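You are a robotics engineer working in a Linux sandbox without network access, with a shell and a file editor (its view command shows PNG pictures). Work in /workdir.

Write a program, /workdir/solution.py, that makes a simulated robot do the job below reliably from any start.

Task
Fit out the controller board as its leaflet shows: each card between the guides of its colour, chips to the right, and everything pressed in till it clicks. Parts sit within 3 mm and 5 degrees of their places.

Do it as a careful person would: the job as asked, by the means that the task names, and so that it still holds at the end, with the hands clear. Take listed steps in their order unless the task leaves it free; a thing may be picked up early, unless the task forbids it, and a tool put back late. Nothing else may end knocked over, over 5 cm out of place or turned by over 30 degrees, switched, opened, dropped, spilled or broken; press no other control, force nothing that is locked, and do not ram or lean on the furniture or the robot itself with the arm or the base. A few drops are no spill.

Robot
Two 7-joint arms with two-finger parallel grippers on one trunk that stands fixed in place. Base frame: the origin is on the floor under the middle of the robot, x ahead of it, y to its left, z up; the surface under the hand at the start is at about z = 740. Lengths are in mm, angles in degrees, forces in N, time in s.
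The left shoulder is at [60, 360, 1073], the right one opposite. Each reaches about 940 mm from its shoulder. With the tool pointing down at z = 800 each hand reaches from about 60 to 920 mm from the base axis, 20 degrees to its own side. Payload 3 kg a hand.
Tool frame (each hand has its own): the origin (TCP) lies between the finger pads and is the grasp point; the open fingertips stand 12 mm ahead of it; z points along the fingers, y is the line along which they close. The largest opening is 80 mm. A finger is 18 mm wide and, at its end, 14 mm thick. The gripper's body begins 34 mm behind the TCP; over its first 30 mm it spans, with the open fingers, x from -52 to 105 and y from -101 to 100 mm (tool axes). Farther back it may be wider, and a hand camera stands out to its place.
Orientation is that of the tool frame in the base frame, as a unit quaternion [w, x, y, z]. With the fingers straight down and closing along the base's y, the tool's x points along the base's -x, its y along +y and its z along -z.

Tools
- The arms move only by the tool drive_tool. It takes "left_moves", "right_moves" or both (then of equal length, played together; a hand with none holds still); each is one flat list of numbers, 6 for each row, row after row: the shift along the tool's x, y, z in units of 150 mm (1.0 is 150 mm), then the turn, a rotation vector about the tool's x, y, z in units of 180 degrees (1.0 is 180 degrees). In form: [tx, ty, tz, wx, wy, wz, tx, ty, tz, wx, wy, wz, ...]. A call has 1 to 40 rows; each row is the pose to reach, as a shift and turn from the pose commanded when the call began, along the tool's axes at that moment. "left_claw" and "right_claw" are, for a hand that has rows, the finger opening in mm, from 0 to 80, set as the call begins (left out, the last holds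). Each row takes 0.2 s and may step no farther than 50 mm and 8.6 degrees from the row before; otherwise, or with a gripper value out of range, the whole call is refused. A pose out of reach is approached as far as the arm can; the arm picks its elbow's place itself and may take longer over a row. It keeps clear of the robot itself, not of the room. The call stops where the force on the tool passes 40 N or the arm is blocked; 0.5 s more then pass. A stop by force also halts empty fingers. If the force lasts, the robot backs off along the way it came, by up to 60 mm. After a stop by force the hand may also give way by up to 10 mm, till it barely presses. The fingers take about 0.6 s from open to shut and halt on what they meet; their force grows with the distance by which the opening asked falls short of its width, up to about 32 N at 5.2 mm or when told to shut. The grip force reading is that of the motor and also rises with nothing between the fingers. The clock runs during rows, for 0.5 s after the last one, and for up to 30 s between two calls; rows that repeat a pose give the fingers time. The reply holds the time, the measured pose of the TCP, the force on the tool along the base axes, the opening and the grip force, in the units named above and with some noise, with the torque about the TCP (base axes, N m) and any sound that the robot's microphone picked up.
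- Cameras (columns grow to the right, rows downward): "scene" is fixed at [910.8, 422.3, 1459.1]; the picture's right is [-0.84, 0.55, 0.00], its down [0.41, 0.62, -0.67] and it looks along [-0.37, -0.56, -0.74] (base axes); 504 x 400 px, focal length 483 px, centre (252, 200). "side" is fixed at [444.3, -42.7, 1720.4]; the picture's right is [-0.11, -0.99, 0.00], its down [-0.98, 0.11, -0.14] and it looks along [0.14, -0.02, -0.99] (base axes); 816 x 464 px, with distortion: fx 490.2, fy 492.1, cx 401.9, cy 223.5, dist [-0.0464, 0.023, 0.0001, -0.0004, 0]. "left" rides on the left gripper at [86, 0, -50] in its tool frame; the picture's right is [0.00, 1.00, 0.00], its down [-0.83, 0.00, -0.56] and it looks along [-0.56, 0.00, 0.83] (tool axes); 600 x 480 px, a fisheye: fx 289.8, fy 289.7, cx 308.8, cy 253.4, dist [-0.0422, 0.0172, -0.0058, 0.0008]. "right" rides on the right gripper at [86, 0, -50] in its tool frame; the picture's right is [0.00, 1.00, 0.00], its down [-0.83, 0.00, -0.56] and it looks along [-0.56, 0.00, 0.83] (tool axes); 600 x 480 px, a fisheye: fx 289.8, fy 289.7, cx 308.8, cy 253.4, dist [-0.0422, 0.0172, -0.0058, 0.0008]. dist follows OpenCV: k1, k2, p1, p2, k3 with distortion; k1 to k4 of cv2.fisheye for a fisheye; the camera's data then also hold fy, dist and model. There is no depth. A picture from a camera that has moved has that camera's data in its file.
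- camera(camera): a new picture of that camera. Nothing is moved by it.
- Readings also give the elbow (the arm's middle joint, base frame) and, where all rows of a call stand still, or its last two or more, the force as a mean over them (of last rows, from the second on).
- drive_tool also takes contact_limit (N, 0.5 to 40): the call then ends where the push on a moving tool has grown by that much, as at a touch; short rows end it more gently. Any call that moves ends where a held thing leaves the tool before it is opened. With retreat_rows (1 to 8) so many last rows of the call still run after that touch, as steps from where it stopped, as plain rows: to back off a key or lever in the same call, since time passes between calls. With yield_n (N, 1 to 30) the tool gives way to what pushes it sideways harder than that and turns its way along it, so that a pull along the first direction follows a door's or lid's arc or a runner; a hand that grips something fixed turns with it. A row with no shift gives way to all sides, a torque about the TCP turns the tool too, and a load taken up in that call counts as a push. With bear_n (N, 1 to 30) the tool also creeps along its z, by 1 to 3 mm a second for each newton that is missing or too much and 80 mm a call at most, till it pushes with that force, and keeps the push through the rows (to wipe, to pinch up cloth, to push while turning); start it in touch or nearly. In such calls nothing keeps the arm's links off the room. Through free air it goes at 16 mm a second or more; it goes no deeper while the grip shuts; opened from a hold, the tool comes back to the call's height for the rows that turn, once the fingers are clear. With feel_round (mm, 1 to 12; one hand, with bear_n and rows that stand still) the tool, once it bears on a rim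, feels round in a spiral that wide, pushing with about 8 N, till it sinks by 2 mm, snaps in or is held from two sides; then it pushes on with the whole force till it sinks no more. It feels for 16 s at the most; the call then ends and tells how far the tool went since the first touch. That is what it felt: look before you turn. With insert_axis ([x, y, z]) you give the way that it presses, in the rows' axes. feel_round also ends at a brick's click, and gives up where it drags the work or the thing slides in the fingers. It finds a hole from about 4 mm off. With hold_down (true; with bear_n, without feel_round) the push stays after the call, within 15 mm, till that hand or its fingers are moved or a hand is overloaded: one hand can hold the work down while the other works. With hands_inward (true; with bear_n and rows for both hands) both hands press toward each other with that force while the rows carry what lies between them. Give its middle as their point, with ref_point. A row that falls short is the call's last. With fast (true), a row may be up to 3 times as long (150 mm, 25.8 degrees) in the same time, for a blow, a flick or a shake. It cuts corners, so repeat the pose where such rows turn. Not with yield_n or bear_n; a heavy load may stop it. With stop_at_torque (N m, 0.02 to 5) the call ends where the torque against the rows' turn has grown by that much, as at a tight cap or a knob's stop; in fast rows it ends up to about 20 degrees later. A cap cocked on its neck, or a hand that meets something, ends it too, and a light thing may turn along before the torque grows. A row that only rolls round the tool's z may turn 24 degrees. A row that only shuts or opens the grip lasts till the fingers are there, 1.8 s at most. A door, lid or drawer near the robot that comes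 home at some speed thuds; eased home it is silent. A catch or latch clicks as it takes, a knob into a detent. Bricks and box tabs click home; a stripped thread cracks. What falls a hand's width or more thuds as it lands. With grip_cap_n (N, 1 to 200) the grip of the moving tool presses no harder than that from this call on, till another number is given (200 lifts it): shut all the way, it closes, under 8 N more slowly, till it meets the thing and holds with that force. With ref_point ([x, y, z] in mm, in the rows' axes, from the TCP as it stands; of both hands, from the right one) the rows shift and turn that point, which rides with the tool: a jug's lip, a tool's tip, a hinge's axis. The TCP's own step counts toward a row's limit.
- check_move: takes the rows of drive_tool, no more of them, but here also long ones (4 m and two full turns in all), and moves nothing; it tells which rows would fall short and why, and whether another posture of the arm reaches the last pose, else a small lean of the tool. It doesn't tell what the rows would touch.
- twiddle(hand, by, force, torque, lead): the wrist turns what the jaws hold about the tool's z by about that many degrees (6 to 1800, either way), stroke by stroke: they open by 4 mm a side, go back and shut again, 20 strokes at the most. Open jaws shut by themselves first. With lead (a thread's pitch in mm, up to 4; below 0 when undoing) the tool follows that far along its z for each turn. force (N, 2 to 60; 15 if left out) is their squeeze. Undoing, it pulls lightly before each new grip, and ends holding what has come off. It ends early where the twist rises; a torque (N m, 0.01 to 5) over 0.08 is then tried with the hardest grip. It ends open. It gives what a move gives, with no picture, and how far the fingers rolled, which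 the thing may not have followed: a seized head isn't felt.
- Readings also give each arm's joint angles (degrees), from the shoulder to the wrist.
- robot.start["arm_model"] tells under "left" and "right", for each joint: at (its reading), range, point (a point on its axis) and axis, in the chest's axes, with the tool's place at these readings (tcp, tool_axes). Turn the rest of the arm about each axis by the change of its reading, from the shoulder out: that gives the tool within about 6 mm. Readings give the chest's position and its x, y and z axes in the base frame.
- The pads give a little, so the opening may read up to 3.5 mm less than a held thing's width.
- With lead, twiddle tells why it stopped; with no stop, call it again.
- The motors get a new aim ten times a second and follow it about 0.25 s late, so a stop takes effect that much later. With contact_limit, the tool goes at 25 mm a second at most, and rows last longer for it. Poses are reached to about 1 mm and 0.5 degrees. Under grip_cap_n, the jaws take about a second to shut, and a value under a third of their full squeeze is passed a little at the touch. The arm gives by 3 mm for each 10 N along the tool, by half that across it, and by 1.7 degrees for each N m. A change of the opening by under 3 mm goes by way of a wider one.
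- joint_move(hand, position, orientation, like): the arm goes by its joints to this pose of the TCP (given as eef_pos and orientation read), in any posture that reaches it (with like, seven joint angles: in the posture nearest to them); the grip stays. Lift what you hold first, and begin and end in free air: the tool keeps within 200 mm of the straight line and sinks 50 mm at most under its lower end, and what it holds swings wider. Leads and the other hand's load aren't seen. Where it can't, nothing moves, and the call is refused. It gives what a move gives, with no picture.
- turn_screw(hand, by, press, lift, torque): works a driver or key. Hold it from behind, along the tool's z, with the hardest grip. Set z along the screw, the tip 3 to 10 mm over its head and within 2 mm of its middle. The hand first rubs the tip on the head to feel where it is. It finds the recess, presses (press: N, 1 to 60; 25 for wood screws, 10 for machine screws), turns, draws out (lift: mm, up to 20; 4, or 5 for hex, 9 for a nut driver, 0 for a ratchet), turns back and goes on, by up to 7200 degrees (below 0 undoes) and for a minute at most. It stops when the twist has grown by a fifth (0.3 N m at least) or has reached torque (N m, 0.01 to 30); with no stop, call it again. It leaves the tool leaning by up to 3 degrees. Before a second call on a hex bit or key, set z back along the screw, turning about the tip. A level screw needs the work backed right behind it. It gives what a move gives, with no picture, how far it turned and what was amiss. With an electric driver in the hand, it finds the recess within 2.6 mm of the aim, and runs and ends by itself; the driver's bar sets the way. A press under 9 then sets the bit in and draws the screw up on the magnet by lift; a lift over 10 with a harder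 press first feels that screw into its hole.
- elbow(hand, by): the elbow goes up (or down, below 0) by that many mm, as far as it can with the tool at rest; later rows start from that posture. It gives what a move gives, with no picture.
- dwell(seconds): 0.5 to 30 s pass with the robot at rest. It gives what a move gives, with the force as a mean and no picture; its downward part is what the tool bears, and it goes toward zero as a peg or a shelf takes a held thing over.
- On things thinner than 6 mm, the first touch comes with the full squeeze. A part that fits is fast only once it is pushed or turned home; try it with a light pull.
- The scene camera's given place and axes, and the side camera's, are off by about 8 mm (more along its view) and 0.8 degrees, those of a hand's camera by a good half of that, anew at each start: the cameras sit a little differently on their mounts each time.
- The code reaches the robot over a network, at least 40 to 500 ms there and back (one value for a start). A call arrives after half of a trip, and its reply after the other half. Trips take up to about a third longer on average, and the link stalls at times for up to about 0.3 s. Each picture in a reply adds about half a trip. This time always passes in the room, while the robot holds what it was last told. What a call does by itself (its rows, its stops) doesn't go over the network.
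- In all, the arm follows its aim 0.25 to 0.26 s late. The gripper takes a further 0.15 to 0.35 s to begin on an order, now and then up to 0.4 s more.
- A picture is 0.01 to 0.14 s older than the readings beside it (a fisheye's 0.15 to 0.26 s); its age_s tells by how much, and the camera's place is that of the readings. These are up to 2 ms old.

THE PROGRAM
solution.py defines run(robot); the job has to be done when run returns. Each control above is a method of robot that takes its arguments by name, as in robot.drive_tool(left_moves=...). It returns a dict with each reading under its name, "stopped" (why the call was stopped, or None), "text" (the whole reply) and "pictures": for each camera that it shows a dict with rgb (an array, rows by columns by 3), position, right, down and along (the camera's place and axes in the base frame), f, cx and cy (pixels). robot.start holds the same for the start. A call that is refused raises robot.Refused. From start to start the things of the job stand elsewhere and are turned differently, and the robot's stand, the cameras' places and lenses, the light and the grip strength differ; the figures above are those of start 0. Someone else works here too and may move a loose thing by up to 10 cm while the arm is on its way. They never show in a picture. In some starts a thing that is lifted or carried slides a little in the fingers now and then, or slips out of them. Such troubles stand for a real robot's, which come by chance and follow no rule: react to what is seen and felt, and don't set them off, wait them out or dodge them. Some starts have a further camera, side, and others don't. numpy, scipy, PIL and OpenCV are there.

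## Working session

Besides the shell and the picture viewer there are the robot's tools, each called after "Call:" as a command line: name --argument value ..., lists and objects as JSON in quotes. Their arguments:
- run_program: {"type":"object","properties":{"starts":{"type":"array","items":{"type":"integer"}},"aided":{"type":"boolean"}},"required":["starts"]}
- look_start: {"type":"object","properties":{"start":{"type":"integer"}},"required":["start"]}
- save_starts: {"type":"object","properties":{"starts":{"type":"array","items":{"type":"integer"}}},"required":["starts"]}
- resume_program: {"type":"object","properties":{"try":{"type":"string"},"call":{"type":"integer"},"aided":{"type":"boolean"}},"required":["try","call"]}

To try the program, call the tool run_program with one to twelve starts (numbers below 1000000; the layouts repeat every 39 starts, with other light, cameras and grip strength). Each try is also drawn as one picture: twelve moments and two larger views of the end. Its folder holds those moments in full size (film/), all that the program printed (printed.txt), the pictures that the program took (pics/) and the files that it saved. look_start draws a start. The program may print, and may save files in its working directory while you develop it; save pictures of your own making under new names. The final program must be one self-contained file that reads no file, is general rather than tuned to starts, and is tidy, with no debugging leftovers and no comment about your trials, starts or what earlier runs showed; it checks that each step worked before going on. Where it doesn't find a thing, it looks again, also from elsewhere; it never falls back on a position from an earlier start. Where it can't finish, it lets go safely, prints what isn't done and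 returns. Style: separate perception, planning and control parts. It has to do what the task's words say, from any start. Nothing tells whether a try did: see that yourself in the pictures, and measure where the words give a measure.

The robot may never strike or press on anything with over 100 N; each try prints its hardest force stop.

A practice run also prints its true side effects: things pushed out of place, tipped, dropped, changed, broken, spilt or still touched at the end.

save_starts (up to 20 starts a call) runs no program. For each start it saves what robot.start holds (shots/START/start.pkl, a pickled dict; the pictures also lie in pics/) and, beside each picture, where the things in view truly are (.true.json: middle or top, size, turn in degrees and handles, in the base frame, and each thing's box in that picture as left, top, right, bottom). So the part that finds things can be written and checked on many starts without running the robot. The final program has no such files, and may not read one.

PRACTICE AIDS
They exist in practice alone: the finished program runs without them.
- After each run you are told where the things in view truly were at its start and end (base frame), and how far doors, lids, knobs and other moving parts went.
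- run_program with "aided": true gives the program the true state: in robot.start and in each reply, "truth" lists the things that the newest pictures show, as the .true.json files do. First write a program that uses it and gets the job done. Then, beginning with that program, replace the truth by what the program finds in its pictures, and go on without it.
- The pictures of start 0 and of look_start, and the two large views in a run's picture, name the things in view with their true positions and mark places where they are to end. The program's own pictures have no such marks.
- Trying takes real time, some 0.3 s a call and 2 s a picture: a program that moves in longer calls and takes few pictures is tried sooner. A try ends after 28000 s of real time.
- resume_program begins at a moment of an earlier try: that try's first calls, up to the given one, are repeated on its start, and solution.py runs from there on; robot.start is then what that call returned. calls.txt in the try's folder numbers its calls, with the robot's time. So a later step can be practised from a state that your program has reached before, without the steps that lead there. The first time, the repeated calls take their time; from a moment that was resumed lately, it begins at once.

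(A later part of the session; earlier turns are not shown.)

```bash
cd /workdir; ls; wc -l src/*; cat build.py; cat log.py
```

```text
N13
__pycache__
ba.py
brief.py
build.py
cal007.pkl
cam.py
collect.py
data.py
dev.py
drop.py
fake.py
h007.npy
kin.py
lib0.py
lib1.py
lib2.py
log.py
mont.py
par.sh
pics
res.py
runs
shots
snap.py
solution.py
src
src_021
src_028
start0
sub.py
sweep.py
t_ba.py
t_bias.py
t_board.py
t_cal.py
t_coarse.py
t_col.py
t_col2.py
t_dbg.py
t_f.py
t_g.py
t_h3.py
t_hand.py
t_hand2.py
t_l.py
t_look.py
t_m.py
t_plan.py
t_ref.py
t_rest.py
t_route.py
t_s.py
t_s2.py
t_scene.py
t_show.py
t_tone.py
t_v.py
t_wob.py
tmp
truth.py
v
    87 src/a_base.py
   279 src/b_shapes.py
   126 src/c_view.py
    76 src/d_edges.py
   145 src/e_search.py
    82 src/f_calibrate.py
   243 src/g_scene.py
   268 src/k_motion.py
   253 src/l_plan.py
   115 src/p_arm.py
   273 src/q_job.py
   175 src/r_run.py
  2122 total
import glob,sys
def source(skip=()):
    return '\n\n'.join(open(f).read().strip('\n')+'\n' for f in sorted(glob.glob('/workdir/src/[a-z]_*.py')) if not any(s in f for s in skip))
if __name__=='__main__':
    s=source()
    for f in sys.argv[1:]: s+='\n\n'+open(f).read()
    open('/workdir/solution.py','w').write(s)


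import pickle, time, traceback
LOG, SNAP = [], []
def _fmt(v): return np.array2string(np.asarray(v, float), precision=1, suppress_small=True, separator=',').replace(' ', '')
def _log(*a): LOG.append(' '.join(map(str, a)))
_run = run
def run(robot):
    clock, job = [0], [None]
    def wrap(cls, name, after=None, before=None):
        old = getattr(cls, name)
        def new(self, *a, **k):
            b = before(self, *a, **k) if before else None
            r = old(self, *a, **k)
            if after: after(self, r, b, *a, **k)
            return r
        setattr(cls, name, new)
    calls = [0]
    def on_call(h, r, b, control, **k):
        clock[0] = r['t']; calls[0] += 1
        heard = re.findall(r'heard:[^\n]*', r['text']); went = re.findall(r'first touch: [^\n]*', r['text'])
        if control == 'drive_tool' or r['stopped'] or heard:
            kind = 'feel%g/%g' % (k['bear_n'], k.get('feel_round', 0)) if 'bear_n' in k else 'grope%g' % k['contact_limit'] if 'contact_limit' in k else control[:5]
            _log(f"    #{calls[0]} {r['t']:.0f}s {h.name[0]} {kind} {_fmt(h.pose[:3,3])} F{_fmt(r[h.name+'_wrist_force'])} w{h.opening}", *went, *heard, (r['stopped'] or '').split(': ', 1)[-1][:50])
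    wrap(Hand, 'call', on_call)
    def on_view(e, v, b, hand):
        calls[0] += 1; job[0] = e; sc = e.scene; v.number = len(SNAP)
        SNAP.append(dict(hand=hand.name, tool=hand.pose, opening=hand.opening, errors=sc.errors, board=sc.board.pose, leaflet=sc.leaflet.pose, call=calls[0],
                         things=[dict(vars(t)) for t in sc.loose()], grip=hand.grip, kind=hand.part and hand.part.kind, pic=dict(hand.last), truth=last[0]))
        if hand.part and last[0]:
            P = hand.pose @ inverse(hand.grip); c = carry(P, (hand.part.shape.corners.min(0) + hand.part.shape.corners.max(0)) / 2)
            t = min(last[0], key=lambda t: np.linalg.norm(t['centre'] - c))
            _log(f"    v{v.number} TRUE {_fmt((t['centre'] - c) @ hand.pose[:3, :3])} tilt {t['tilt']} vs {np.degrees(np.arccos(min(1, P[2, 2]))):.0f}")
    last, camera = [None], robot.camera
    def my_camera(**k):
        r = camera(**k); last[0] = r.get('truth'); return r
    robot.camera = my_camera
    def on_pic(h, p, b): h.last = dict(p, rgb=cv2.imencode('.jpg', p['rgb'], [cv2.IMWRITE_JPEG_QUALITY, 97, cv2.IMWRITE_JPEG_SAMPLING_FACTOR, cv2.IMWRITE_JPEG_SAMPLING_FACTOR_444])[1])
    wrap(Hand, 'picture', on_pic); wrap(Explorer, 'view', on_view)
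    tilt = lambda P: round(np.degrees(np.arccos(min(1, -P[2, 2]))))
    wrap(Handler, 'pick', before=lambda s, part, t: _log(f'PICK #{calls[0]} {part.kind} {_fmt(part.place)} {t.hand} {'w%.0f' % width_at(part.shape, t.grip) if t.stop else 'ROUGH'} open{t.opening:.0f} tilt{tilt(part.pose @ t.grip)} cost{t.cost:.1f}'))
    wrap(Handler, 'place', before=lambda s, h, t: _log(f'  PLACE #{calls[0]} {t.stop.way} tool{_fmt((t.target @ h.grip)[:3, 3])} tilt{tilt(t.target @ h.grip)} rel{t.release:.0f}'))
    wrap(Handler, 'press', before=lambda s, p, n, t: _log(f'PRESS #{calls[0]} {p.kind} {n} {_fmt(t[:3, 3])} tilt{tilt(t)}'))
    wrap(Handler, 'put_aside', before=lambda s, *a: _log('ASIDE'))
    wrap(Scene, 'track', lambda s, r, b, v, t: _log(f'    v{v.number} track {t.kind} {_fmt(carry(r[0], t.shape.body) - t.place)} {_fmt(difference(t.pose, r[0])[3:])} g{r[1]:.2f}'))
    wrap(Scene, 'slide', lambda s, r, b, v, *a: _log(f'    v{v.number} inhand', _fmt(r)))
    wrap(Scene, 'review', lambda s, r, b, v, t=None: r or _log(f'    v{v.number} LOST', [x.kind for x in s.lost()]))
    wrap(Scene, 'seek', lambda s, r, b, V, nearby=False: _log(f'SEEK v{V[0].number}-{V[-1].number}', [(t.kind, None if t.pose is None else _fmt(t.place) + ' up%.2f' % t.pose[2, 2]) for t in b] if len(b) < 15 else '', 'lost', [x.kind for x in s.lost()]), lambda s, *a, **k: s.lost())
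    wrap(Scene, 'heights', lambda s, r, b, V: _log(f'HEIGHTS v{V[0].number}', _fmt(list(r.values()))))
    wrap(Job, 'shut_in', lambda s, r, b: _log('BOARD', _fmt(s.scene.board.pose[:2, 3]), 'early', r, 'errors', _fmt(s.scene.errors.ravel())))
    wrap(Hand, 'follow', before=lambda h, p, n=3: n < 3 and _log('!! halving', _fmt(h.joints), _fmt(p[-1])))
    wrap(Setback, '__init__', lambda s, r, b, m: _log(f'!! #{calls[0]} {m}'))
    t0 = time.process_time()
    try: _run(robot)
    except Exception:
        _log(traceback.format_exc()); print(traceback.format_exc()[-600:])
    finally:
        print(f'cpu {time.process_time() - t0:.0f} sim {clock[0]:.0f} calls {calls[0]}')
        open('log.txt', 'w').write('\n'.join(LOG) + '\n')
        pickle.dump((job[0].scene.table_colours if job[0] else None, SNAP), open('snap.pkl', 'wb'))
```

```bash
cd /workdir; cat src/p_arm.py
```

```text
# ======================================================================================
# Control
# ======================================================================================

# About how many N push the hand aside by 1 mm.
SIDE_STIFFNESS = 4


class Setback(Exception):
    """A step did not go as planned; the robot has to look and plan again."""


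class Hand:
    """One arm's moves, its latest readings, and the part that it holds."""

    def __init__(self, robot, name):
        self.robot, self.name = robot, name
        self.kinematics = Kinematics(robot.start, name)
        self.part = self.grip = self.width = self.first_down = None
        self.clicks = 0
        self.note(robot.start)
        self.mount = inverse(self.pose) @ View(robot.start["pictures"][name], name).stated

    def note(self, reply):
        self.pose = read_pose(reply, self.name)
        self.joints = self.kinematics.solve(self.pose[None], np.array([reply[f"{self.name}_joint angles"]]), 4)[0][0]
        self.opening, self.force = reply[f"{self.name}_grip_width"], np.array(reply[f"{self.name}_wrist_force"])
        self.clicks += bool(re.search(r"heard:.*(snap|click)", reply["text"]))
        return reply

    def call(self, control, **arguments):
        try:
            return self.note(getattr(self.robot, control)(**arguments))
        except self.robot.Refused as refusal:
            raise Setback(f"the {self.name} arm refused a move: {refusal}") from None

    def has_hold(self):
        return self.part is not None and self.opening > 1

    def knows_grip(self):
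        """Whether the part sits in the fingers as planned."""
        return self.width is not None and abs(self.opening + 1 - self.width) < 3

    def height_over(self, pose):
        return self.pose[2, 3] - pose[2, 3]

    def follow(self, path, halvings=3):
        """Go through the postures; a move that is refused is tried in two halves."""
        if path is None:
            raise Setback(f"the {self.name} arm has no free way")
        for joints in path:
            pose = self.kinematics.forward(joints)[0]
            x, y, z, w = Rotation.from_matrix(pose[:3, :3]).as_quat().tolist()
            try:
                reply = self.call("joint_move", hand=self.name, position=pose[:3, 3].tolist(),
                                  orientation=[w, x, y, z], like=joints.tolist())
            except Setback:
                if not halvings:
                    raise
                self.follow([(self.joints + joints) / 2, joints], halvings - 1)
            else:
                if reply["stopped"]:
                    raise Setback(f"the {self.name} arm was stopped on its way")

    def drive(self, shifts, opening=None, **options):
        """Move without turning, through shifts that are given along the base axes."""
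        rows = np.pad(shifts @ self.pose[:3, :3] / 150, ((0, 0), (0, 3)))
        options[f"{self.name}_moves"] = rows.ravel().tolist()
        if opening is not None:
            options[f"{self.name}_claw"] = float(np.clip(opening, 0, 80))
        return self.call("drive_tool", **options)

    def grope(self, rise, force, pace=4.0):
        """Move up or down, by pace mm a row, until the push has grown by the force; tells whether it did."""
        heights = np.linspace(0, rise, int(min(abs(rise) / pace, 39)) + 2)[1:]
        return bool(self.drive(np.outer(heights, EZ), contact_limit=force)["stopped"])

    def push(self, force):
        """Push down step by step till it clicks or bears the force, and ease off.

        The arm gives sideways under load, which would cock a part, so each step steers against that.
        """
        clicks, place, aim = self.clicks, self.pose[:2, 3], self.pose[:3, 3]
        for _ in range(12):
            step = np.append(place - self.pose[:2, 3] + self.force[:2] / SIDE_STIFFNESS, -2.5)
            if self.drive(step[None])["stopped"]:
                return
            aim = aim + step
            if self.clicks > clicks or self.force[2] > force:
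                break
        self.drive((self.pose[:3, 3] - aim)[None])

    def bear_down(self, shifts, force, **options):
        return self.drive(shifts, bear_n=force, insert_axis=(-self.pose[2, :3]).tolist(), **options)

    def feel_in(self, force, width):
        """Feel downward for a hole and push into it; tells whether one was felt."""
        return "sank" in (self.bear_down(np.zeros((2, 3)), force, feel_round=width)["stopped"] or "")

    def rock(self, force, radius):
        """Bear down while going round in a circle that widens and shrinks again."""
        radii = radius * np.interp(np.arange(30), (0, 10, 24, 29), (0, 1, 1, 0))
        self.bear_down(radii[:, None] * (turn(np.outer(30 * np.arange(30), EZ)) @ EX), force)

    def set_opening(self, opening):
        self.drive(np.zeros((1, 3)), opening)
        if opening and abs(self.opening - min(opening, 80)) > 1.5:
            self.drive(np.zeros((3, 3)), opening)

    def settle(self):
        self.call("dwell", seconds=0.5)

    def picture(self):
        self.settle()
        return self.robot.camera(camera=self.name)["pictures"][self.name]
```

```bash
cd /workdir; cat src/q_job.py
```

```text
# Views as (x, y, distance, yaw, pitch): wide ones in front of the robot, the others from a place of interest.
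WIDE_VIEWS = {"right": ((520, -270, 330, 0, 20), (780, -320, 330, 0, 10)),
              "left": ((520, 120, 330, 0, 20), (760, 200, 330, 0, 15))}
CLOSE_VIEWS = {"right": ((-10, -100, 200, -70, 15), (0, -100, 250, 0, 5), (-150, -110, 260, 60, 25),
                         (0, -100, 200, 100, 20), (10, -80, 190, 170, 34)),
               "left": ((0, 70, 210, 70, 15), (0, 70, 250, 0, 5), (-150, 90, 260, -60, 25),
                        (0, 70, 210, -100, 20), (10, 70, 200, -170, 34))}
LOCAL_VIEWS = ((0, 0, 250, -75, 20), (0, 0, 280, 0, 10), (0, 0, 250, 75, 20), (0, 0, 230, 150, 30))
CHECK_VIEWS = ((0, -90, 190, -70, 0), (0, -90, 200, 0, -10), (10, 70, 250, 0, -5))
# How much higher than need be a part is lined up, as it may have slid down in the fingers.
LEEWAY = 12


class Explorer:
    """Moves the hands through free air, and looks with their cameras."""

    def __init__(self, robot):
        self.scene = Scene(robot.start)
        self.hands = {name: Hand(robot, name) for name in HANDS}

    def router(self, hand):
        load = carry(inverse(hand.grip), hand.part.shape.skin) if hand.part else np.zeros((0, 3))
        return Router(hand.kinematics, Terrain(self.scene.solids()), hand.opening, load)

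    def go(self, hand, poses):
        """Take the hand to the first of the poses that it can get to; tells whether there was one."""
        router = self.router(hand)
        poses = poses[router.rise(poses) < 8]
        for joints, cost in zip(*router.postures(poses)):
            path = router.route(hand.joints, joints) if cost < np.inf and router.room(joints[None])[0] == 0 else None
            if path:
                hand.follow(path)
                return True
        return False

    def go_straight(self, hand, pose):
        hand.follow(Router(hand.kinematics, None).straight(hand.joints, pose, 2))

    def go_up(self, hand, pose, tolerance):
        """Rise straight to a pose; where no joint path leads there, the arm is left to find its own way."""
        path = Router(hand.kinematics, None).straight(hand.joints, pose, tolerance)
        if path:
            hand.follow(path)
        else:
            hand.grope(-hand.height_over(pose), 10)

    def hover(self, hand, pose):
        """Take the hand to a safe height right over a pose, in a posture from which it can go down."""
        router = self.router(hand)
        rise = max(router.rise(pose), 0)
        (low,), (cost,) = router.postures(pose[None], rise)
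        high = router.follow(low, shifted(pose, rise * EZ)) if cost < np.inf else None
        hand.follow(None if high is None else router.route(hand.joints, high))

    def lift(self, hand):
        """Take the hand straight up to a safe height."""
        pose, rise = hand.pose, self.router(hand).rise(hand.pose)
        if rise > 55:
            self.go_up(hand, shifted(pose, 40 * EZ), 0.5)
        if rise > 12:
            self.go_up(hand, shifted(pose, rise * EZ), 2)

    def park(self, hand):
        there = np.linalg.norm(difference(hand.pose, PARKED[hand.name])) < 10
        if not there and not self.go(hand, shifted(PARKED[hand.name], np.outer((0, 40), EZ))):
            raise Setback(f"the {hand.name} arm cannot get out of the way")

    def take_turn(self, name):
        """The hand that is to work, once the other one is out of its way."""
        self.park(self.hands[HANDS[1 - HANDS.index(name)]])
        return self.hands[name]

    def view(self, hand):
        view = self.scene.view(hand.picture(), hand.name, hand.pose, hand.opening)
        if hand.part:
            view.hand.append(hand.part.shape.solids.at(hand.pose @ inverse(hand.grip)))
        return view

    def look(self, name, stations, origin=(0, 0)):
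        """Views from the stations; a hand that holds a part looks past it."""
        hand = self.take_turn(name)
        sight = hand.mount @ frame(rotation=turn(20 * bool(hand.part) * EY))
        return [self.view(hand) for x, y, *aim in stations
                if self.go(hand, viewpoints(sight, np.array([x + origin[0], y + origin[1], TABLE + 10]), *aim))]

    def survey(self):
        """Look all over the bench, and find the board and everything on and around it."""
        scene, first = self.scene, self.scene.leaflet.pose is None
        views = self.look("left", WIDE_VIEWS["left"]) + self.look("right", WIDE_VIEWS["right"])
        if first:
            scene.guess_board(scene.first_views + views)
        for name in HANDS:
            views += self.look(name, CLOSE_VIEWS[name], scene.board.pose[:2, 3])
        if first and not scene.measure_board(views):
            scene.first_views += views
            scene.board.pose = scene.leaflet.pose = None
            raise Setback("the board was not found")
        scene.seek(views)

    def find_lost(self, nearby):
        """Look for lost things everywhere; if nearby, first where they were last."""
        searched = []
        for thing in self.scene.lost() if nearby else []:
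            place = thing.last_seen
            if thing.pose is None and place is not None and all(np.linalg.norm(place - p) > 100 for p in searched):
                searched.append(place)
                self.scene.seek(self.look(HANDS[int(place[1] > 60)], LOCAL_VIEWS, place), nearby=True)
        if self.scene.lost():
            self.survey()


class Handler(Explorer):
    """Picks parts up, puts them down and presses them home."""

    def check_around(self, view, target):
        if not self.scene.review(view, target):
            raise Setback("something is no longer where it was")

    def check_hold(self, hand):
        if not hand.has_hold():
            raise Setback(f"the {hand.part.kind} has left the fingers")

    def pick(self, part, transfer):
        hand = self.take_turn(transfer.hand)
        hand.set_opening(transfer.opening)
        self.hover(hand, part.pose @ transfer.grip)
        self.check_around(self.view(hand), part)
        tool = part.pose @ transfer.grip
        approach = self.router(hand).approach(tool)
        self.go_straight(hand, shifted(tool, approach * EZ))
        if hand.grope(-approach, 4) and hand.height_over(tool) > 2:
            part.lose()
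            raise Setback(f"the fingers met something beside the {part.kind}")
        hand.set_opening(0)
        hand.part, hand.first_down = part, -hand.pose[2, :3]
        hand.grip = nudged(transfer.grip, difference(tool, hand.pose) * [1, 0, 1, 0, 1, 0])
        hand.width = transfer.stop and width_at(part.shape, hand.grip)
        part.pose, part.held, part.step = None, True, None
        if not (hand.knows_grip() if transfer.stop else hand.has_hold()):
            self.let_go(hand, transfer.opening).lose(tool[:3, 3])
            raise Setback(f"the fingers did not close on the {part.kind} as expected")
        self.draw_out(hand, transfer.opening)
        self.lift(hand)

    def draw_out(self, hand, opening):
        """Raise the part gently. One that leans in a slot is first stood upright, or it would jam there."""
        part, pose = hand.part, hand.pose @ inverse(hand.grip)
        holder = self.scene.holder_of(part.kind, pose)
        if holder:
            pivot = frame(carry(pose, (holder.shape.height - SLOT_FLOOR) / 2 * EZ))
            righting = np.append(np.zeros(3), np.degrees(np.cross(pose[:3, 1], pose[:3, 1] * [1, 1, 0])))
            self.go_straight(hand, nudged(pivot, righting) @ inverse(pivot) @ hand.pose)
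        start, caught = hand.pose, hand.grope(28, 2.5)
        self.check_hold(hand)
        if caught:
            self.go_straight(hand, start)
            self.let_go(hand, opening).lose()
            raise Setback(f"the {part.kind} is caught on something")

    def let_go(self, hand, opening):
        """Open the fingers; returns the part, which is taken to stay where they held it."""
        part = hand.part
        hand.set_opening(opening)
        part.pose, part.held = hand.pose @ inverse(hand.grip), False
        hand.part = hand.grip = None
        return part

    def has_slid(self, hand, view=None):
        """Allow for a slide of the held part; tells whether that calls for a new plan.

        A slide straight down does no harm, as parts are lowered by feel.
        """
        self.check_hold(hand)
        shape, slide = hand.part.shape, np.zeros(3)
        if -hand.pose[2, :3] @ hand.first_down < 0.96:
            view = view or self.view(hand)
            slide = self.scene.slide(view, shape, hand.pose, hand.grip, hand.first_down)
            hand.grip = hand.grip @ frame(-slide)
        if view and self.scene.rules_out(view, shape, hand.pose @ inverse(hand.grip)):
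            hand.width = None
        return np.linalg.norm(slide) > 3 or not hand.knows_grip()

    def place(self, hand, transfer):
        """Put the held part at its stop; tells whether it did, or has to be planned for anew."""
        stop, part = transfer.stop, hand.part
        target = transfer.target if stop.holder is None else inverse(stop.holder.pose) @ transfer.target
        self.hover(hand, transfer.target @ hand.grip)
        view = self.view(hand)
        if self.has_slid(hand, view):
            return False
        self.check_around(view, stop.holder)
        target = target if stop.holder is None else stop.holder.pose @ target
        for width in (3, 4, 6):
            if not self.line_up(hand, shifted(target, (stop.depth + LEEWAY) * EZ)):
                self.lift(hand)
                return False
            if (self.push_home if stop.way == "home" else self.set_down)(hand, target, stop.depth, width):
                self.let_go(hand, transfer.release)
                part.pose = target
                self.lift(hand)
                return True
        hand.width = None
        raise Setback(f"the {part.kind} did not go in")

    def line_up(self, hand, pose):
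        """Hold the part at a pose; tells whether it still sits in the fingers well enough for that."""
        self.go_straight(hand, pose @ hand.grip)
        if self.has_slid(hand):
            return False
        if np.linalg.norm(difference(hand.pose, pose @ hand.grip)) > 1:
            self.go_straight(hand, pose @ hand.grip)
        return True

    def push_home(self, hand, target, depth, width):
        """Push the part into its socket; tells whether it clicked or sticks there, else it is drawn out again."""
        tool, clicks = target @ hand.grip, hand.clicks
        touched = hand.grope(-hand.height_over(tool) - 4, 3)
        if touched and hand.clicks == clicks and hand.height_over(tool) < 14:
            hand.push(17)
        if touched and hand.clicks == clicks:
            hand.feel_in(22, width)
        hand.part.seated = hand.clicks > clicks and hand.height_over(tool) > -LEEWAY
        return hand.part.seated or hand.grope(depth + LEEWAY - hand.height_over(tool), 12)

    def set_down(self, hand, target, depth, width):
        """Lower the part gently onto the table or so deep into a hole; tells whether it stands there."""
        tool, clicks = target @ hand.grip, hand.clicks
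        if not hand.grope(-hand.height_over(tool) - 7, 2.5, pace=1.8):
            return False
        if not depth:
            return True
        if hand.clicks == clicks:
            hand.push(4.5)
        stands = hand.height_over(tool) < depth - 3 or hand.clicks > clicks or hand.feel_in(3, width)
        hand.part.seated = hand.clicks > clicks
        return stands or hand.part.seated or hand.height_over(tool) < depth - 3 \
            or hand.grope(depth + LEEWAY - hand.height_over(tool), 12)

    def put_aside(self, hand, spots):
        """Set the held part down on bare table, however it sits in the fingers."""
        router, yaws = self.router(hand), turn(np.outer(np.arange(0, 360, 45), EZ))
        poses = np.concatenate([frame((*spot, TABLE), yaws @ hand.pose[:3, :3]) for spot in spots])
        poses = shifted(poses, np.outer(router.rise(poses) - SAFE_HEIGHT + TABLE, EZ))
        tool = poses[router.postures(poses, 110)[1].argmin()]
        self.hover(hand, tool)
        self.go_straight(hand, shifted(tool, 50 * EZ))
        hand.grope(-70, 3)
        self.let_go(hand, hand.opening + 15).lose()
        self.lift(hand)

    def press(self, part, name, tool):
        """Push a part that stands in its socket home with the fingertips, and rock it if it jams.

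        One that stays silent although it is all the way down has clicked before.
        """
        hand = self.take_turn(name)
        hand.set_opening(0)
        self.hover(hand, tool)
        self.check_around(self.view(hand), part)
        self.go_straight(hand, shifted(tool, 22 * EZ))
        clicks = hand.clicks
        touched = hand.grope(-26, 4) and hand.height_over(tool) < part.shape.entry
        if touched and hand.clicks == clicks:
            hand.push(20)
        for force, radius in ((20, 3), (26, 5)):
            if touched and hand.clicks == clicks:
                hand.rock(force, radius)
        down = abs(hand.height_over(tool)) < 1.2
        self.lift(hand)
        if not (touched and (down or hand.clicks > clicks)):
            part.lose()
            raise Setback(f"the {part.kind} did not click when pressed")
        part.pose, part.seated = self.scene.socket(part.step), True
```

```bash
cd /workdir; cat src/r_run.py
```

```text
class Job(Handler):
    """Works through the leaflet's steps."""

    def __init__(self, robot):
        super().__init__(robot)
        self.arms = {name: hand.kinematics for name, hand in self.hands.items()}
        self.failures = []

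    def part_in(self, step):
        return next((part for part in self.scene.parts if part.step == step), None)

    def undone(self):
        return [step for step in range(len(STEPS)) if not (self.part_in(step) and self.part_in(step).seated)]

    def busy_hand(self):
        return next((hand for hand in self.hands.values() if hand.part), None)

    def spots(self, terrain):
        return terrain.free_spots((max(self.scene.board.pose[0, 3] - 370, 380), -440), (740, 280))

    def shut_in(self):
        """The steps whose sockets no hand could get at once the parts before them are in."""
        scene, steps = self.scene, []
        solids = scene.solids(*scene.loose())
        for step, (kind, _) in enumerate(STEPS):
            stops = socket_stops(SHAPES[kind], scene.socket(step))
            if len(stops) > 1 and Planner(self.arms, solids, SHAPES[kind]).rate(stops).min() == np.inf:
                steps.append(step)
            solids.append(SHAPES[kind].solids.at(scene.socket(step)))
        return steps

    def plan(self, part, goals=None):
        """The next transfer of a part toward its goals; with none, to any bare spot on the table."""
        hand = self.busy_hand()
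        planner = Planner(self.arms, self.scene.solids(part), part.shape, self.failures,
                          hand and (hand.name, hand.grip))
        if goals is None:
            spots = self.spots(Terrain(self.scene.solids()))
            return planner.plan(part.pose, planner.table_stops(spots, part.shape.rests), [], [])
        holder, slots = self.scene.slots(part.kind)
        others = [other.place for other in self.scene.parts if other is not part and other.pose is not None]
        slots = [Stop("slot", holder.pose @ slot, holder.shape.height - SLOT_FLOOR, holder) for slot in slots
                 if all(np.linalg.norm(carry(holder.pose @ slot, part.shape.body) - place) > 22 for place in others)]
        return planner.plan(part.pose, goals, slots, self.spots(planner.terrain))

    def snatch(self, part, without=()):
        return Planner(self.arms, self.scene.solids(*without), part.shape, self.failures).snatch(part.pose)

    def free_up(self, part, others):
        """The transfer that best brings a shut-in part into the open: its own, or that of a neighbour."""
        own = self.snatch(part)
        distances = {other: np.linalg.norm(other.place - part.place) for other in others if other is not part}
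        near = [other for other in sorted(distances, key=distances.get) if distances[other] < 130]
        if near and (own is None or own.cost > 7):
            freed = self.snatch(part, near)
            for other in near if freed and (own is None or freed.cost < own.cost - 2) else []:
                transfer = self.plan(other) or (own is None and self.snatch(other))
                if transfer:
                    return other, transfer
        return part, own

    def next_transfer(self, kind, goals):
        """Which part to take and how.

        First comes what has fallen on the board, then a part of the kind that can go toward its goals.
        Failing that, such a part or a neighbour of it is brought into the open.
        """
        free = [part for part in self.scene.parts if part.pose is not None and part.step is None]
        for part in filter(self.scene.on_board, free):
            transfer = self.plan(part, goals if part.kind == kind else None) or self.snatch(part)
            if transfer:
                return part, transfer
        wanted = [part for part in free if part.kind == kind]
        plans = [(part, transfer) for part in wanted for transfer in [self.plan(part, goals)] if transfer]
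        if plans:
            return min(plans, key=lambda plan: plan[1].cost)
        for part in wanted:
            other, transfer = self.free_up(part, free)
            if transfer:
                return other, transfer
        for part in wanted:
            part.lose()
        raise Setback(f"there is no way to take a {kind} to its place")

    def advance(self, step, loosely):
        """Do the next thing that brings a step nearer to its end."""
        kind, socket, hand, part = STEPS[step][0], self.scene.socket(step), self.busy_hand(), self.part_in(step)
        goals = socket_stops(SHAPES[kind], socket)[loosely:]
        if hand:
            part = hand.part
            transfer = hand.knows_grip() and self.plan(part, goals if part.kind == kind else None)
        elif part:
            press = Planner(self.arms, self.scene.solids(part), part.shape, self.failures).press(socket)
            if press is None:
                raise Setback(f"no hand can press on the {kind}")
            self.failures.append(press)
            return self.press(part, *press)
        else:
            part, transfer = self.next_transfer(kind, goals)
            self.failures.append((transfer.hand, part.pose @ transfer.grip))
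            self.pick(part, transfer)
            self.failures.pop()
        hand = self.take_turn(self.busy_hand().name)
        if not (transfer and transfer.stop):
            return self.put_aside(hand, self.spots(Terrain(self.scene.solids())))
        self.failures.append((hand.name, transfer.target @ hand.grip))
        if self.place(hand, transfer) and transfer.stop.final:
            part.step = step
        self.failures.pop()

    def recover(self):
        """Get the hands up, and note what they have lost."""
        for hand in self.hands.values():
            if hand.part:
                hand.settle()
                if not hand.has_hold():
                    self.let_go(hand, 0).lose()
            self.lift(hand)

    def persist(self, done, action, tries=24):
        """Repeat an action until it has done its work, looking again after each setback."""
        self.failures = []
        for attempt in range(tries):
            try:
                self.recover()
                if self.scene.lost():
                    self.find_lost(nearby=attempt % 5 < 4)
                if done():
                    return
                action()
            except Setback as setback:
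                print(f"Trying again, as {setback}.")
        raise Setback("too many tries failed")

    def inspect(self):
        """Look at the board, and reopen the steps whose parts are missing or stand too high."""
        views = self.look("right", CHECK_VIEWS, self.scene.board.pose[:2, 3])
        for part, height in self.scene.heights(views).items():
            if np.isnan(height):
                part.lose()
            elif height > 3:
                part.pose, part.seated = shifted(part.pose, height * EZ), False

    def work(self):
        self.persist(lambda: self.scene.leaflet.pose is not None, self.survey, tries=3)
        for step in self.shut_in():
            self.persist(lambda: self.part_in(step), lambda: self.advance(step, loosely=True))
        for _ in range(2):
            for step in self.undone():
                self.persist(lambda: step not in self.undone(), lambda: self.advance(step, loosely=False))
            self.inspect()
            if not self.undone():
                return

    def withdraw(self):
        """Let go of what is held, and take the hands clear."""
        for hand in self.hands.values():
            try:
                self.recover()
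                if hand.part:
                    self.put_aside(hand, self.spots(Terrain(self.scene.solids())))
                self.park(hand)
            except Setback as setback:
                print(f"While withdrawing, {setback}.")


def run(robot):
    job = Job(robot)
    try:
        job.work()
    except Setback as setback:
        print(f"Giving up, as {setback}.")
    job.withdraw()
    left = [STEPS[step][0] for step in job.undone()]
    print(f"Not done: {', '.join(left)}." if left else "All parts have clicked home.")
```

```bash
cd /workdir; cat src/a_base.py src/l_plan.py
```

```text
"""Fit out the controller board as its leaflet shows.

Lengths are in mm and angles in degrees; a pose is a 4 x 4 matrix in the base frame.
The file has four parts: the shapes of things, perception, planning and control.
"""
import itertools
import re
from dataclasses import dataclass
from functools import cached_property, lru_cache

import cv2
import numpy as np
from scipy.ndimage import gaussian_filter
from scipy.spatial import ConvexHull
from scipy.spatial.transform import Rotation

EX, EY, EZ = np.eye(3)
HANDS = ("right", "left")


def turn(vector):
    """The rotation matrices of rotation vectors."""
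    vector = np.array(vector, float)
    flat = Rotation.from_rotvec(vector.reshape(-1, 3), degrees=True).as_matrix()
    return flat.reshape(vector.shape + (3,))


def turn_vector(matrix):
    """The rotation vectors of rotation matrices."""
    m = np.asarray(matrix)[..., :3, :3]
    return Rotation.from_matrix(m.reshape(-1, 3, 3)).as_rotvec(degrees=True).reshape(m.shape[:-1])


def frame(position=(0, 0, 0), rotation=np.eye(3)):
    position, rotation = np.asarray(position, float), np.asarray(rotation, float)
    pose = np.zeros(np.broadcast_shapes(position.shape[:-1], rotation.shape[:-2]) + (4, 4))
    pose[..., :3, :3], pose[..., :3, 3], pose[..., 3, 3] = rotation, position, 1
    return pose


def yawed(position, yaw):
    return frame(position, turn(np.multiply.outer(yaw, EZ)))


def shifted(pose, shift):
    return frame(pose[..., :3, 3] + shift, pose[..., :3, :3])


def nudged(pose, change):
    """The pose after a shift and a turn along its own axes."""
    change = np.asarray(change, float)
    return pose @ frame(change[..., :3], turn(change[..., 3:]))


def difference(pose, other):
    """The shift and turn that nudge pose into other."""
    step = inverse(pose) @ other
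    return np.concatenate([step[..., :3, 3], turn_vector(step)], -1)


def inverse(pose):
    back = np.swapaxes(pose[..., :3, :3], -1, -2)
    return frame(-(back @ pose[..., :3, 3:])[..., 0], back)


def carry(pose, points):
    """Points given in the pose's frame, expressed in the frame outside it."""
    if np.ndim(points) == 1:
        return pose[..., :3, :3] @ np.asarray(points, float) + pose[..., :3, 3]
    return points @ np.swapaxes(pose[..., :3, :3], -1, -2) + pose[..., None, :3, 3]


def unit(vector):
    return vector / (np.linalg.norm(vector, axis=-1, keepdims=True) + 1e-12)


def grid(*axes):
    return np.stack(np.meshgrid(*axes, indexing="ij"), -1).reshape(-1, len(axes)).astype(float)


def spread(low, high, step):
    return np.linspace(low, high, int(np.ceil(abs(high - low) / step)) + 1)


def read_pose(reply, hand):
    w, x, y, z = reply[f"{hand}_orientation"]
    return frame(reply[f"{hand}_eef_pos"], Rotation.from_quat([x, y, z, w]).as_matrix())
PAD = grid(np.arange(-8.5, 9), [0], np.arange(-9.5, 12))
# How much wider than a part the fingers may be opened beside it, and what that costs.
GAPS = ((14, 0), (9, 0.4), (6, 1.2), (3.5, 3))
TRANSFER_COST, PRESS_COST = 4, 2.5
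PARKED = {"right": frame((400, -390, 1040), DOWN), "left": frame((400, 450, 1040), DOWN)}


def pinches(shape):
    """The ways to close the fingers on a shape: a frame whose y is that way, the half sizes in it, and a cost."""
    sideways = yawed(shape.body, np.arange(0, max(360 // shape.turns, 90), 90))
    ways = [(way, np.abs(shape.half @ way[:3, :3]), abs(way[0, 1]) * max(shape.body[2] - 40, 0) / 12)
            for way in sideways]
    endways = frame(shape.height / 2 * EZ, np.transpose([[EY, EZ, EX], [-EY, -EZ, EX]], (0, 2, 1)))
    return ways + [(way, np.array([shape.half[1], shape.height / 2, shape.half[0]]), 2) for way in endways
                   if shape.height < 60]


@lru_cache(None)
def grasps_of(shape):
    """Ways to hold a shape, but for its symmetry: the tool's poses in its frame, and what each costs."""
    poses, costs = [], []
    for (way, half, penalty), pitch in itertools.product(pinches(shape), range(-180, 180, 5)):
        endways, rotation = abs(way[2, 1]) > 0.5, turn(pitch * EY) @ DOWN
        if endways and abs(pitch - 90) > 15 and (shape.turns > 2 or pitch < 0):
            continue
        pad, side = PAD @ rotation.T, -1 if rotation[0, 2] < 0 else 1
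        across = np.append(side * (half[0] - 1.5 - (side * pad[:, 0]).max() - 2.5 * np.arange(-4, 10)), 0)
        places = grid(across, [0], np.arange(half[2] + 8, -half[2] - 9, -2.5))
        face, scale = ((3.5, 1, half[2]), 2.2) if shape.turns > 2 and not endways else (half, 1)
        touching = (np.abs(places[:, None] + pad) < face).all(-1)
        count = touching.sum(1) + 1e-6
        on_pad = touching @ PAD / count[:, None]
        off_centre = np.abs(places[:, 0] + on_pad @ rotation[0])
        shallow = (np.abs(places - 11 * rotation[:, 2]) > half).any(1)
        cost = (180 / scale / count - 0.6).clip(0) + 0.15 * off_centre + 0.04 * (np.abs(on_pad[:, 0]) + half[1])
        for k in np.flatnonzero((scale * count > 45) & (off_centre < 6) & (on_pad[:, 2] > 0.9) & shallow):
            tool = way @ frame(places[k], rotation)
            x, y, z = carry(inverse(tool), shape.skin).T
            between = y[(np.abs(x) < 8) & (z < 10.5) & (z > -9)]
            if z.min() > -28 and np.abs(y[(np.abs(x) < 11) & (z < 14)]).max() < half[1] + 0.2 \
                    and (not endways or (len(between) and np.ptp(between) > 2 * half[1] - 0.5)):
                poses.append(tool)
                costs.append(cost[k] + penalty)
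    return np.array(poses), np.array(costs)


def snatches(shape, pose):
    """Rough ways to take a thing however it lies: the tool's poses, how wide it is there, and what each costs."""
    points, normals, _ = shape.solids.at(pose).surface(int(3 * shape.shadow))
    middle, bit, found = points.mean(0), np.linalg.norm(normals[0]), []
    for yaw, pitch, slant in grid(range(0, 360, 15), range(-48, 49, 12), range(-30, 31, 15)):
        rotation = turn(yaw * EZ) @ turn(slant * EX) @ turn(pitch * EY) @ DOWN
        local, facing = (points - middle) @ rotation, unit(normals) @ rotation[:, 1]
        places = grid(np.arange(-36, 37, 4), local[:, 2].min() + np.arange(-6, 28, 2.5))
        contacts = []
        for side in (-1, 1):
            face = np.column_stack([local, 1 - side * facing])[side * facing > 0.6]
            under = (np.abs(face[:, 0] - places[:, :1]) < 7) & (np.abs(face[:, 2] - places[:, 1:]) < 9.5)
            reach = np.where(under, side * face[:, 1], -1e3)
            touching = under & (reach > reach.max(1, keepdims=True, initial=-1e3) - 1.5)
            contacts.append((touching @ face / touching.sum(1, keepdims=True).clip(1), bit * touching.sum(1)))
        (first, second), areas = map(np.array, zip(*contacts))
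        width, centre, twist = (second - first)[:, 1], (first + second)[:, :3] / 2, (first + second)[:, 3]
        skew = np.linalg.norm((second - first)[:, ::2], axis=1) / width.clip(1)
        lever = np.linalg.norm(centre @ rotation[:2].T, axis=1)
        cost = 60 / areas.min(0).clip(1) + 4 * skew + 12 * twist + lever / 8
        rows = np.flatnonzero((areas.min(0) > 8) & (skew < 0.8) & (width > 7) & (width < 74))
        tools = frame(middle, rotation) @ frame(np.insert(places[rows], 1, centre[rows, 1], 1))
        found.append((tools, np.ceil(width[rows]), cost[rows]))
    return map(np.concatenate, zip(*found))


def clear_of_other_arm(name, tools):
    """Whether a hand at each of the poses keeps clear of the other arm when that is parked."""
    other = PARKED[HANDS[1 - HANDS.index(name)]]
    x, y = (tools[:, :2, 3] - other[:2, 3]).T
    return (y * np.sign(other[1, 3]) < -195) & (np.hypot(x, y) > 260)


def width_at(shape, grips):
    """How wide the shape is between the fingers."""
    return 2 * np.append(shape.half[:2], shape.height / 2)[np.abs(grips[..., :3, 1]).argmax(-1)]


@dataclass(eq=False)
class Stop:
    """A place where a part can be let go: on the "table", in a "slot", or "loosely" or "home" in its socket.

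    Its depth is how far the part then reaches into the hole.
    """
    way: str
    pose: np.ndarray
    depth: float = 0
    holder: Thing = None

    @property
    def final(self):
        return self.way in ("loosely", "home")


@dataclass
class Transfer:
    """One hand takes a part with one grip and lets it go at a stop, where it is to have the target's pose.

    With no stop, the grip is a rough one that only serves to put the part aside.
    """
    hand: str
    grip: np.ndarray
    opening: float
    cost: float
    stop: Stop = None
    target: np.ndarray = None
    release: float = 0


def socket_stops(shape, socket):
    loosely = [Stop("loosely", shifted(socket, (shape.entry - 4.5) * EZ), 4.5)] if shape.entry < 20 else []
    return [Stop("home", socket, shape.entry)] + loosely


class Planner:
    """Finds the cheapest chain of transfers that takes a part to one of its goals."""

    def __init__(self, arms, solids, shape, failures=(), held=None):
        """Failures are pairs of a hand and a tool's pose to be avoided; held is the hand and grip that have it."""
        self.terrain, self.shape, self.failures, self.held = Terrain(solids), shape, failures, held
        self.routers = [Router(arms[name], self.terrain) for name in HANDS]
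        self.grips, self.grip_costs = grasps_of(shape)
        if held:
            self.grips, self.grip_costs = np.vstack([self.grips, [held[1]]]), np.append(self.grip_costs, 0)
        self.widths = width_at(shape, self.grips).round()
        self.families = np.unique(self.grips[:, :3, :3].round(3) + 0, axis=0, return_inverse=True)[1].ravel()
        self.ratings = {}

    def clearance_costs(self, tools, widths, ease):
        """What the hand's closeness to other things costs at each pose, and the best opening there."""
        costs, openings = np.full(len(tools), np.inf), np.zeros(len(tools))
        tilt, slant = np.degrees(np.arccos((-tools[:, 2, 2]).clip(-1, 1))), np.abs(tools[:, 2, 1])
        rows = np.flatnonzero(tools[:, 2, 3] > TABLE + 12)
        body = MARGIN_COSTS[self.terrain.room_at(tools[rows], HAND_SKIN)]
        rows, body = rows[body < np.inf], body[body < np.inf]
        for width, (gap, penalty) in itertools.product(np.unique(widths), GAPS):
            some = rows[(widths[rows] == width) & (costs[rows] > penalty * ease[rows])]
            fingers = finger_skin(min(width + gap, 80))
            cost = MARGIN_COSTS[self.terrain.room_at(tools[some], fingers, skim=True)] + penalty * ease[some]
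            openings[some[cost < costs[some]]] = width + gap
            costs[some] = np.minimum(costs[some], cost)
        costs[rows] += body + (tilt[rows] / 50) ** 2 + 8 * slant[rows]
        return costs, openings

    def reach_costs(self, tools, families, clearance):
        """What each pose costs each arm; one posture is sought for each family of like poses."""
        costs = np.full((len(HANDS), len(tools)), np.inf)
        for cost, name, router in zip(costs, HANDS, self.routers):
            stretch = router.arm.stretch(tools)
            rows = np.flatnonzero((clearance < np.inf) & (stretch < 712) & clear_of_other_arm(name, tools))
            rows = rows[np.argsort(clearance[rows])]
            _, first, family = np.unique(families[rows], return_index=True, return_inverse=True)
            cost[rows] = router.postures(tools[rows[first]], 110)[1][family] + (stretch[rows] - 690).clip(0) / 15
            for _, failed in filter(lambda failure: failure[0] == name, self.failures):
                cost[rows] += 4 * (np.linalg.norm(difference(failed, tools[rows]), axis=1) < 22)
        return costs

    def rate(self, stops):
        """For each stop, hand and grip: the cost, and the part's spin and the opening that go with it."""
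        new = [stop for stop in stops if stop not in self.ratings]
        if new:
            poses = np.array([stop.pose for stop in new])[:, None] @ self.shape.spins
            slant, rise = (poses[..., 2, :3] @ self.grips[:, :3, k].T for k in (1, 2))
            stop, spin, grip = np.nonzero((rise < -0.47) & (np.abs(slant) < 0.42))
            tools, ease = poses[stop, spin] @ self.grips[grip], np.array([0.4 if s.final else 1 for s in new])
            costs, openings = np.full((len(HANDS), *rise.shape), np.inf, np.float32), np.zeros(rise.shape, np.float32)
            clearance, openings[stop, spin, grip] = self.clearance_costs(tools, self.widths[grip], ease[stop])
            for width in np.unique(self.widths):
                rows = np.flatnonzero((self.widths[grip] == width) & (clearance < np.inf))
                clearance[rows[self.terrain.room_at(tools[rows], finger_skin(width), True) == len(MARGINS)]] = np.inf
            families = np.ravel_multi_index((stop, spin, self.families[grip]), rise.shape)
            costs[:, stop, spin, grip] = clearance + self.reach_costs(tools, families, clearance)
            for stop, cost, opening in zip(new, costs.swapaxes(0, 1), openings):
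                self.ratings[stop] = cost.min(1), cost.argmin(1), opening
        return np.array([self.ratings[stop][0] for stop in stops])

    def choice(self, stop, hand, grip):
        _, spins, openings = self.ratings[stop]
        return self.shape.spins[spins[hand, grip]], openings[spins[hand, grip], grip]

    def chain(self, start, goals, between):
        """The first transfer of the cheapest chain, or None. With no start, the part is in a hand."""
        stops = goals + between
        rates = self.rate(stops)
        to_go = np.array([PRESS_COST * (stop.way == "loosely") for stop in goals] + [np.inf] * len(between))
        for _ in range(4):
            holding = (rates + to_go[:, None, None]).min(0) + self.grip_costs + TRANSFER_COST
            to_go[len(goals):] = (rates[len(goals):] + holding).min((1, 2))
        if start:
            totals = self.rate([start])[0] + holding
            hand, grip = np.unravel_index(totals.argmin(), totals.shape)
            cost, (spin, opening) = totals[hand, grip], self.choice(start, hand, grip)
        else:
            hand, grip = HANDS.index(self.held[0]), -1
            cost, spin, opening = holding[hand, grip], np.eye(4), 0
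        if cost == np.inf:
            return None
        stop = stops[(rates[:, hand, grip] + to_go).argmin()]
        last_spin, release = self.choice(stop, hand, grip)
        for end, turned in ((start, spin), (stop, last_spin)):
            if end and self.routers[hand].postures(end.pose @ turned @ self.grips[[grip]], 110)[1][0] == np.inf:
                self.ratings[end][0][hand, self.families == self.families[grip]] = np.inf
                return self.chain(start, goals, between)
        return Transfer(HANDS[hand], spin @ self.grips[grip], opening, cost, stop,
                        stop.pose @ last_spin @ inverse(spin), release)

    def table_stops(self, spots, rests):
        return [Stop("table", self.shape.resting(rest, spot, yaw)) for spot in spots for rest in rests
                for yaw in range(0, 360 // self.shape.turns if abs(rest[2, 2]) > 0.9 else 360, 45)]

    def plan(self, pose, goals, slots, spots):
        """The next transfer for a part, by way of slots and spots on the table where that is better."""
        start, between, best = None if self.held else Stop("table", pose), [], None
        if start and self.rate([start]).min() == np.inf:
            return None
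        rests = self.shape.rests
        steady = (rests[:, 2, 2] > -0.9) & (np.abs(rests[:, 2, 0]) < 0.9)
        for more, bound in (([], 3), (slots, 4.5), (self.table_stops(spots, rests[steady]), np.inf),
                            (self.table_stops(spots, rests[~steady]), np.inf)):
            between += more
            best = self.chain(start, goals, between)
            if best and best.cost < bound * TRANSFER_COST:
                break
        return best

    def snatch(self, pose):
        """The best rough grip on a part, or None; here the part itself has to be among the solids."""
        tools, widths, costs = snatches(self.shape, pose)
        clearance, openings = self.clearance_costs(tools, widths, np.ones(len(tools)))
        families = np.unique(tools[:, :3, :3].round(3) + 0, axis=0, return_inverse=True)[1].ravel()
        costs = costs + clearance + self.reach_costs(tools, families, clearance)
        if costs.min(initial=np.inf) == np.inf:
            return None
        hand, best = np.unravel_index(costs.argmin(), costs.shape)
        return Transfer(HANDS[hand], inverse(pose) @ tools[best], openings[best], costs.min())

    def press(self, pose):
        """The hand and the tool's pose with which shut fingers best touch the top of the part, or None."""
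        leans = [0 * EX] + [angle * axis for angle in (-35, -25, -15, 15, 25, 35) for axis in (EX, EY)]
        rotations = (turn(np.outer(np.arange(0, 360, 15), EZ))[:, None] @ turn(leans) @ DOWN).reshape(-1, 3, 3)
        lowest = -np.sign(rotations[:, 2].round(3)) * [9, 14, 12]
        tools = frame(carry(pose, self.shape.height * EZ), rotations) @ frame(-lowest)
        clearance = (MARGIN_COSTS[self.terrain.room_at(tools, np.vstack([FINGER_SKIN, HAND_SKIN]))]
                     + 12 * (1 + rotations[:, 2, 2]))
        costs = clearance + self.reach_costs(tools, np.arange(len(tools)), clearance)
        hand, best = np.unravel_index(costs.argmin(), costs.shape)
        return (HANDS[hand], tools[best]) if costs.min() < np.inf else None
```

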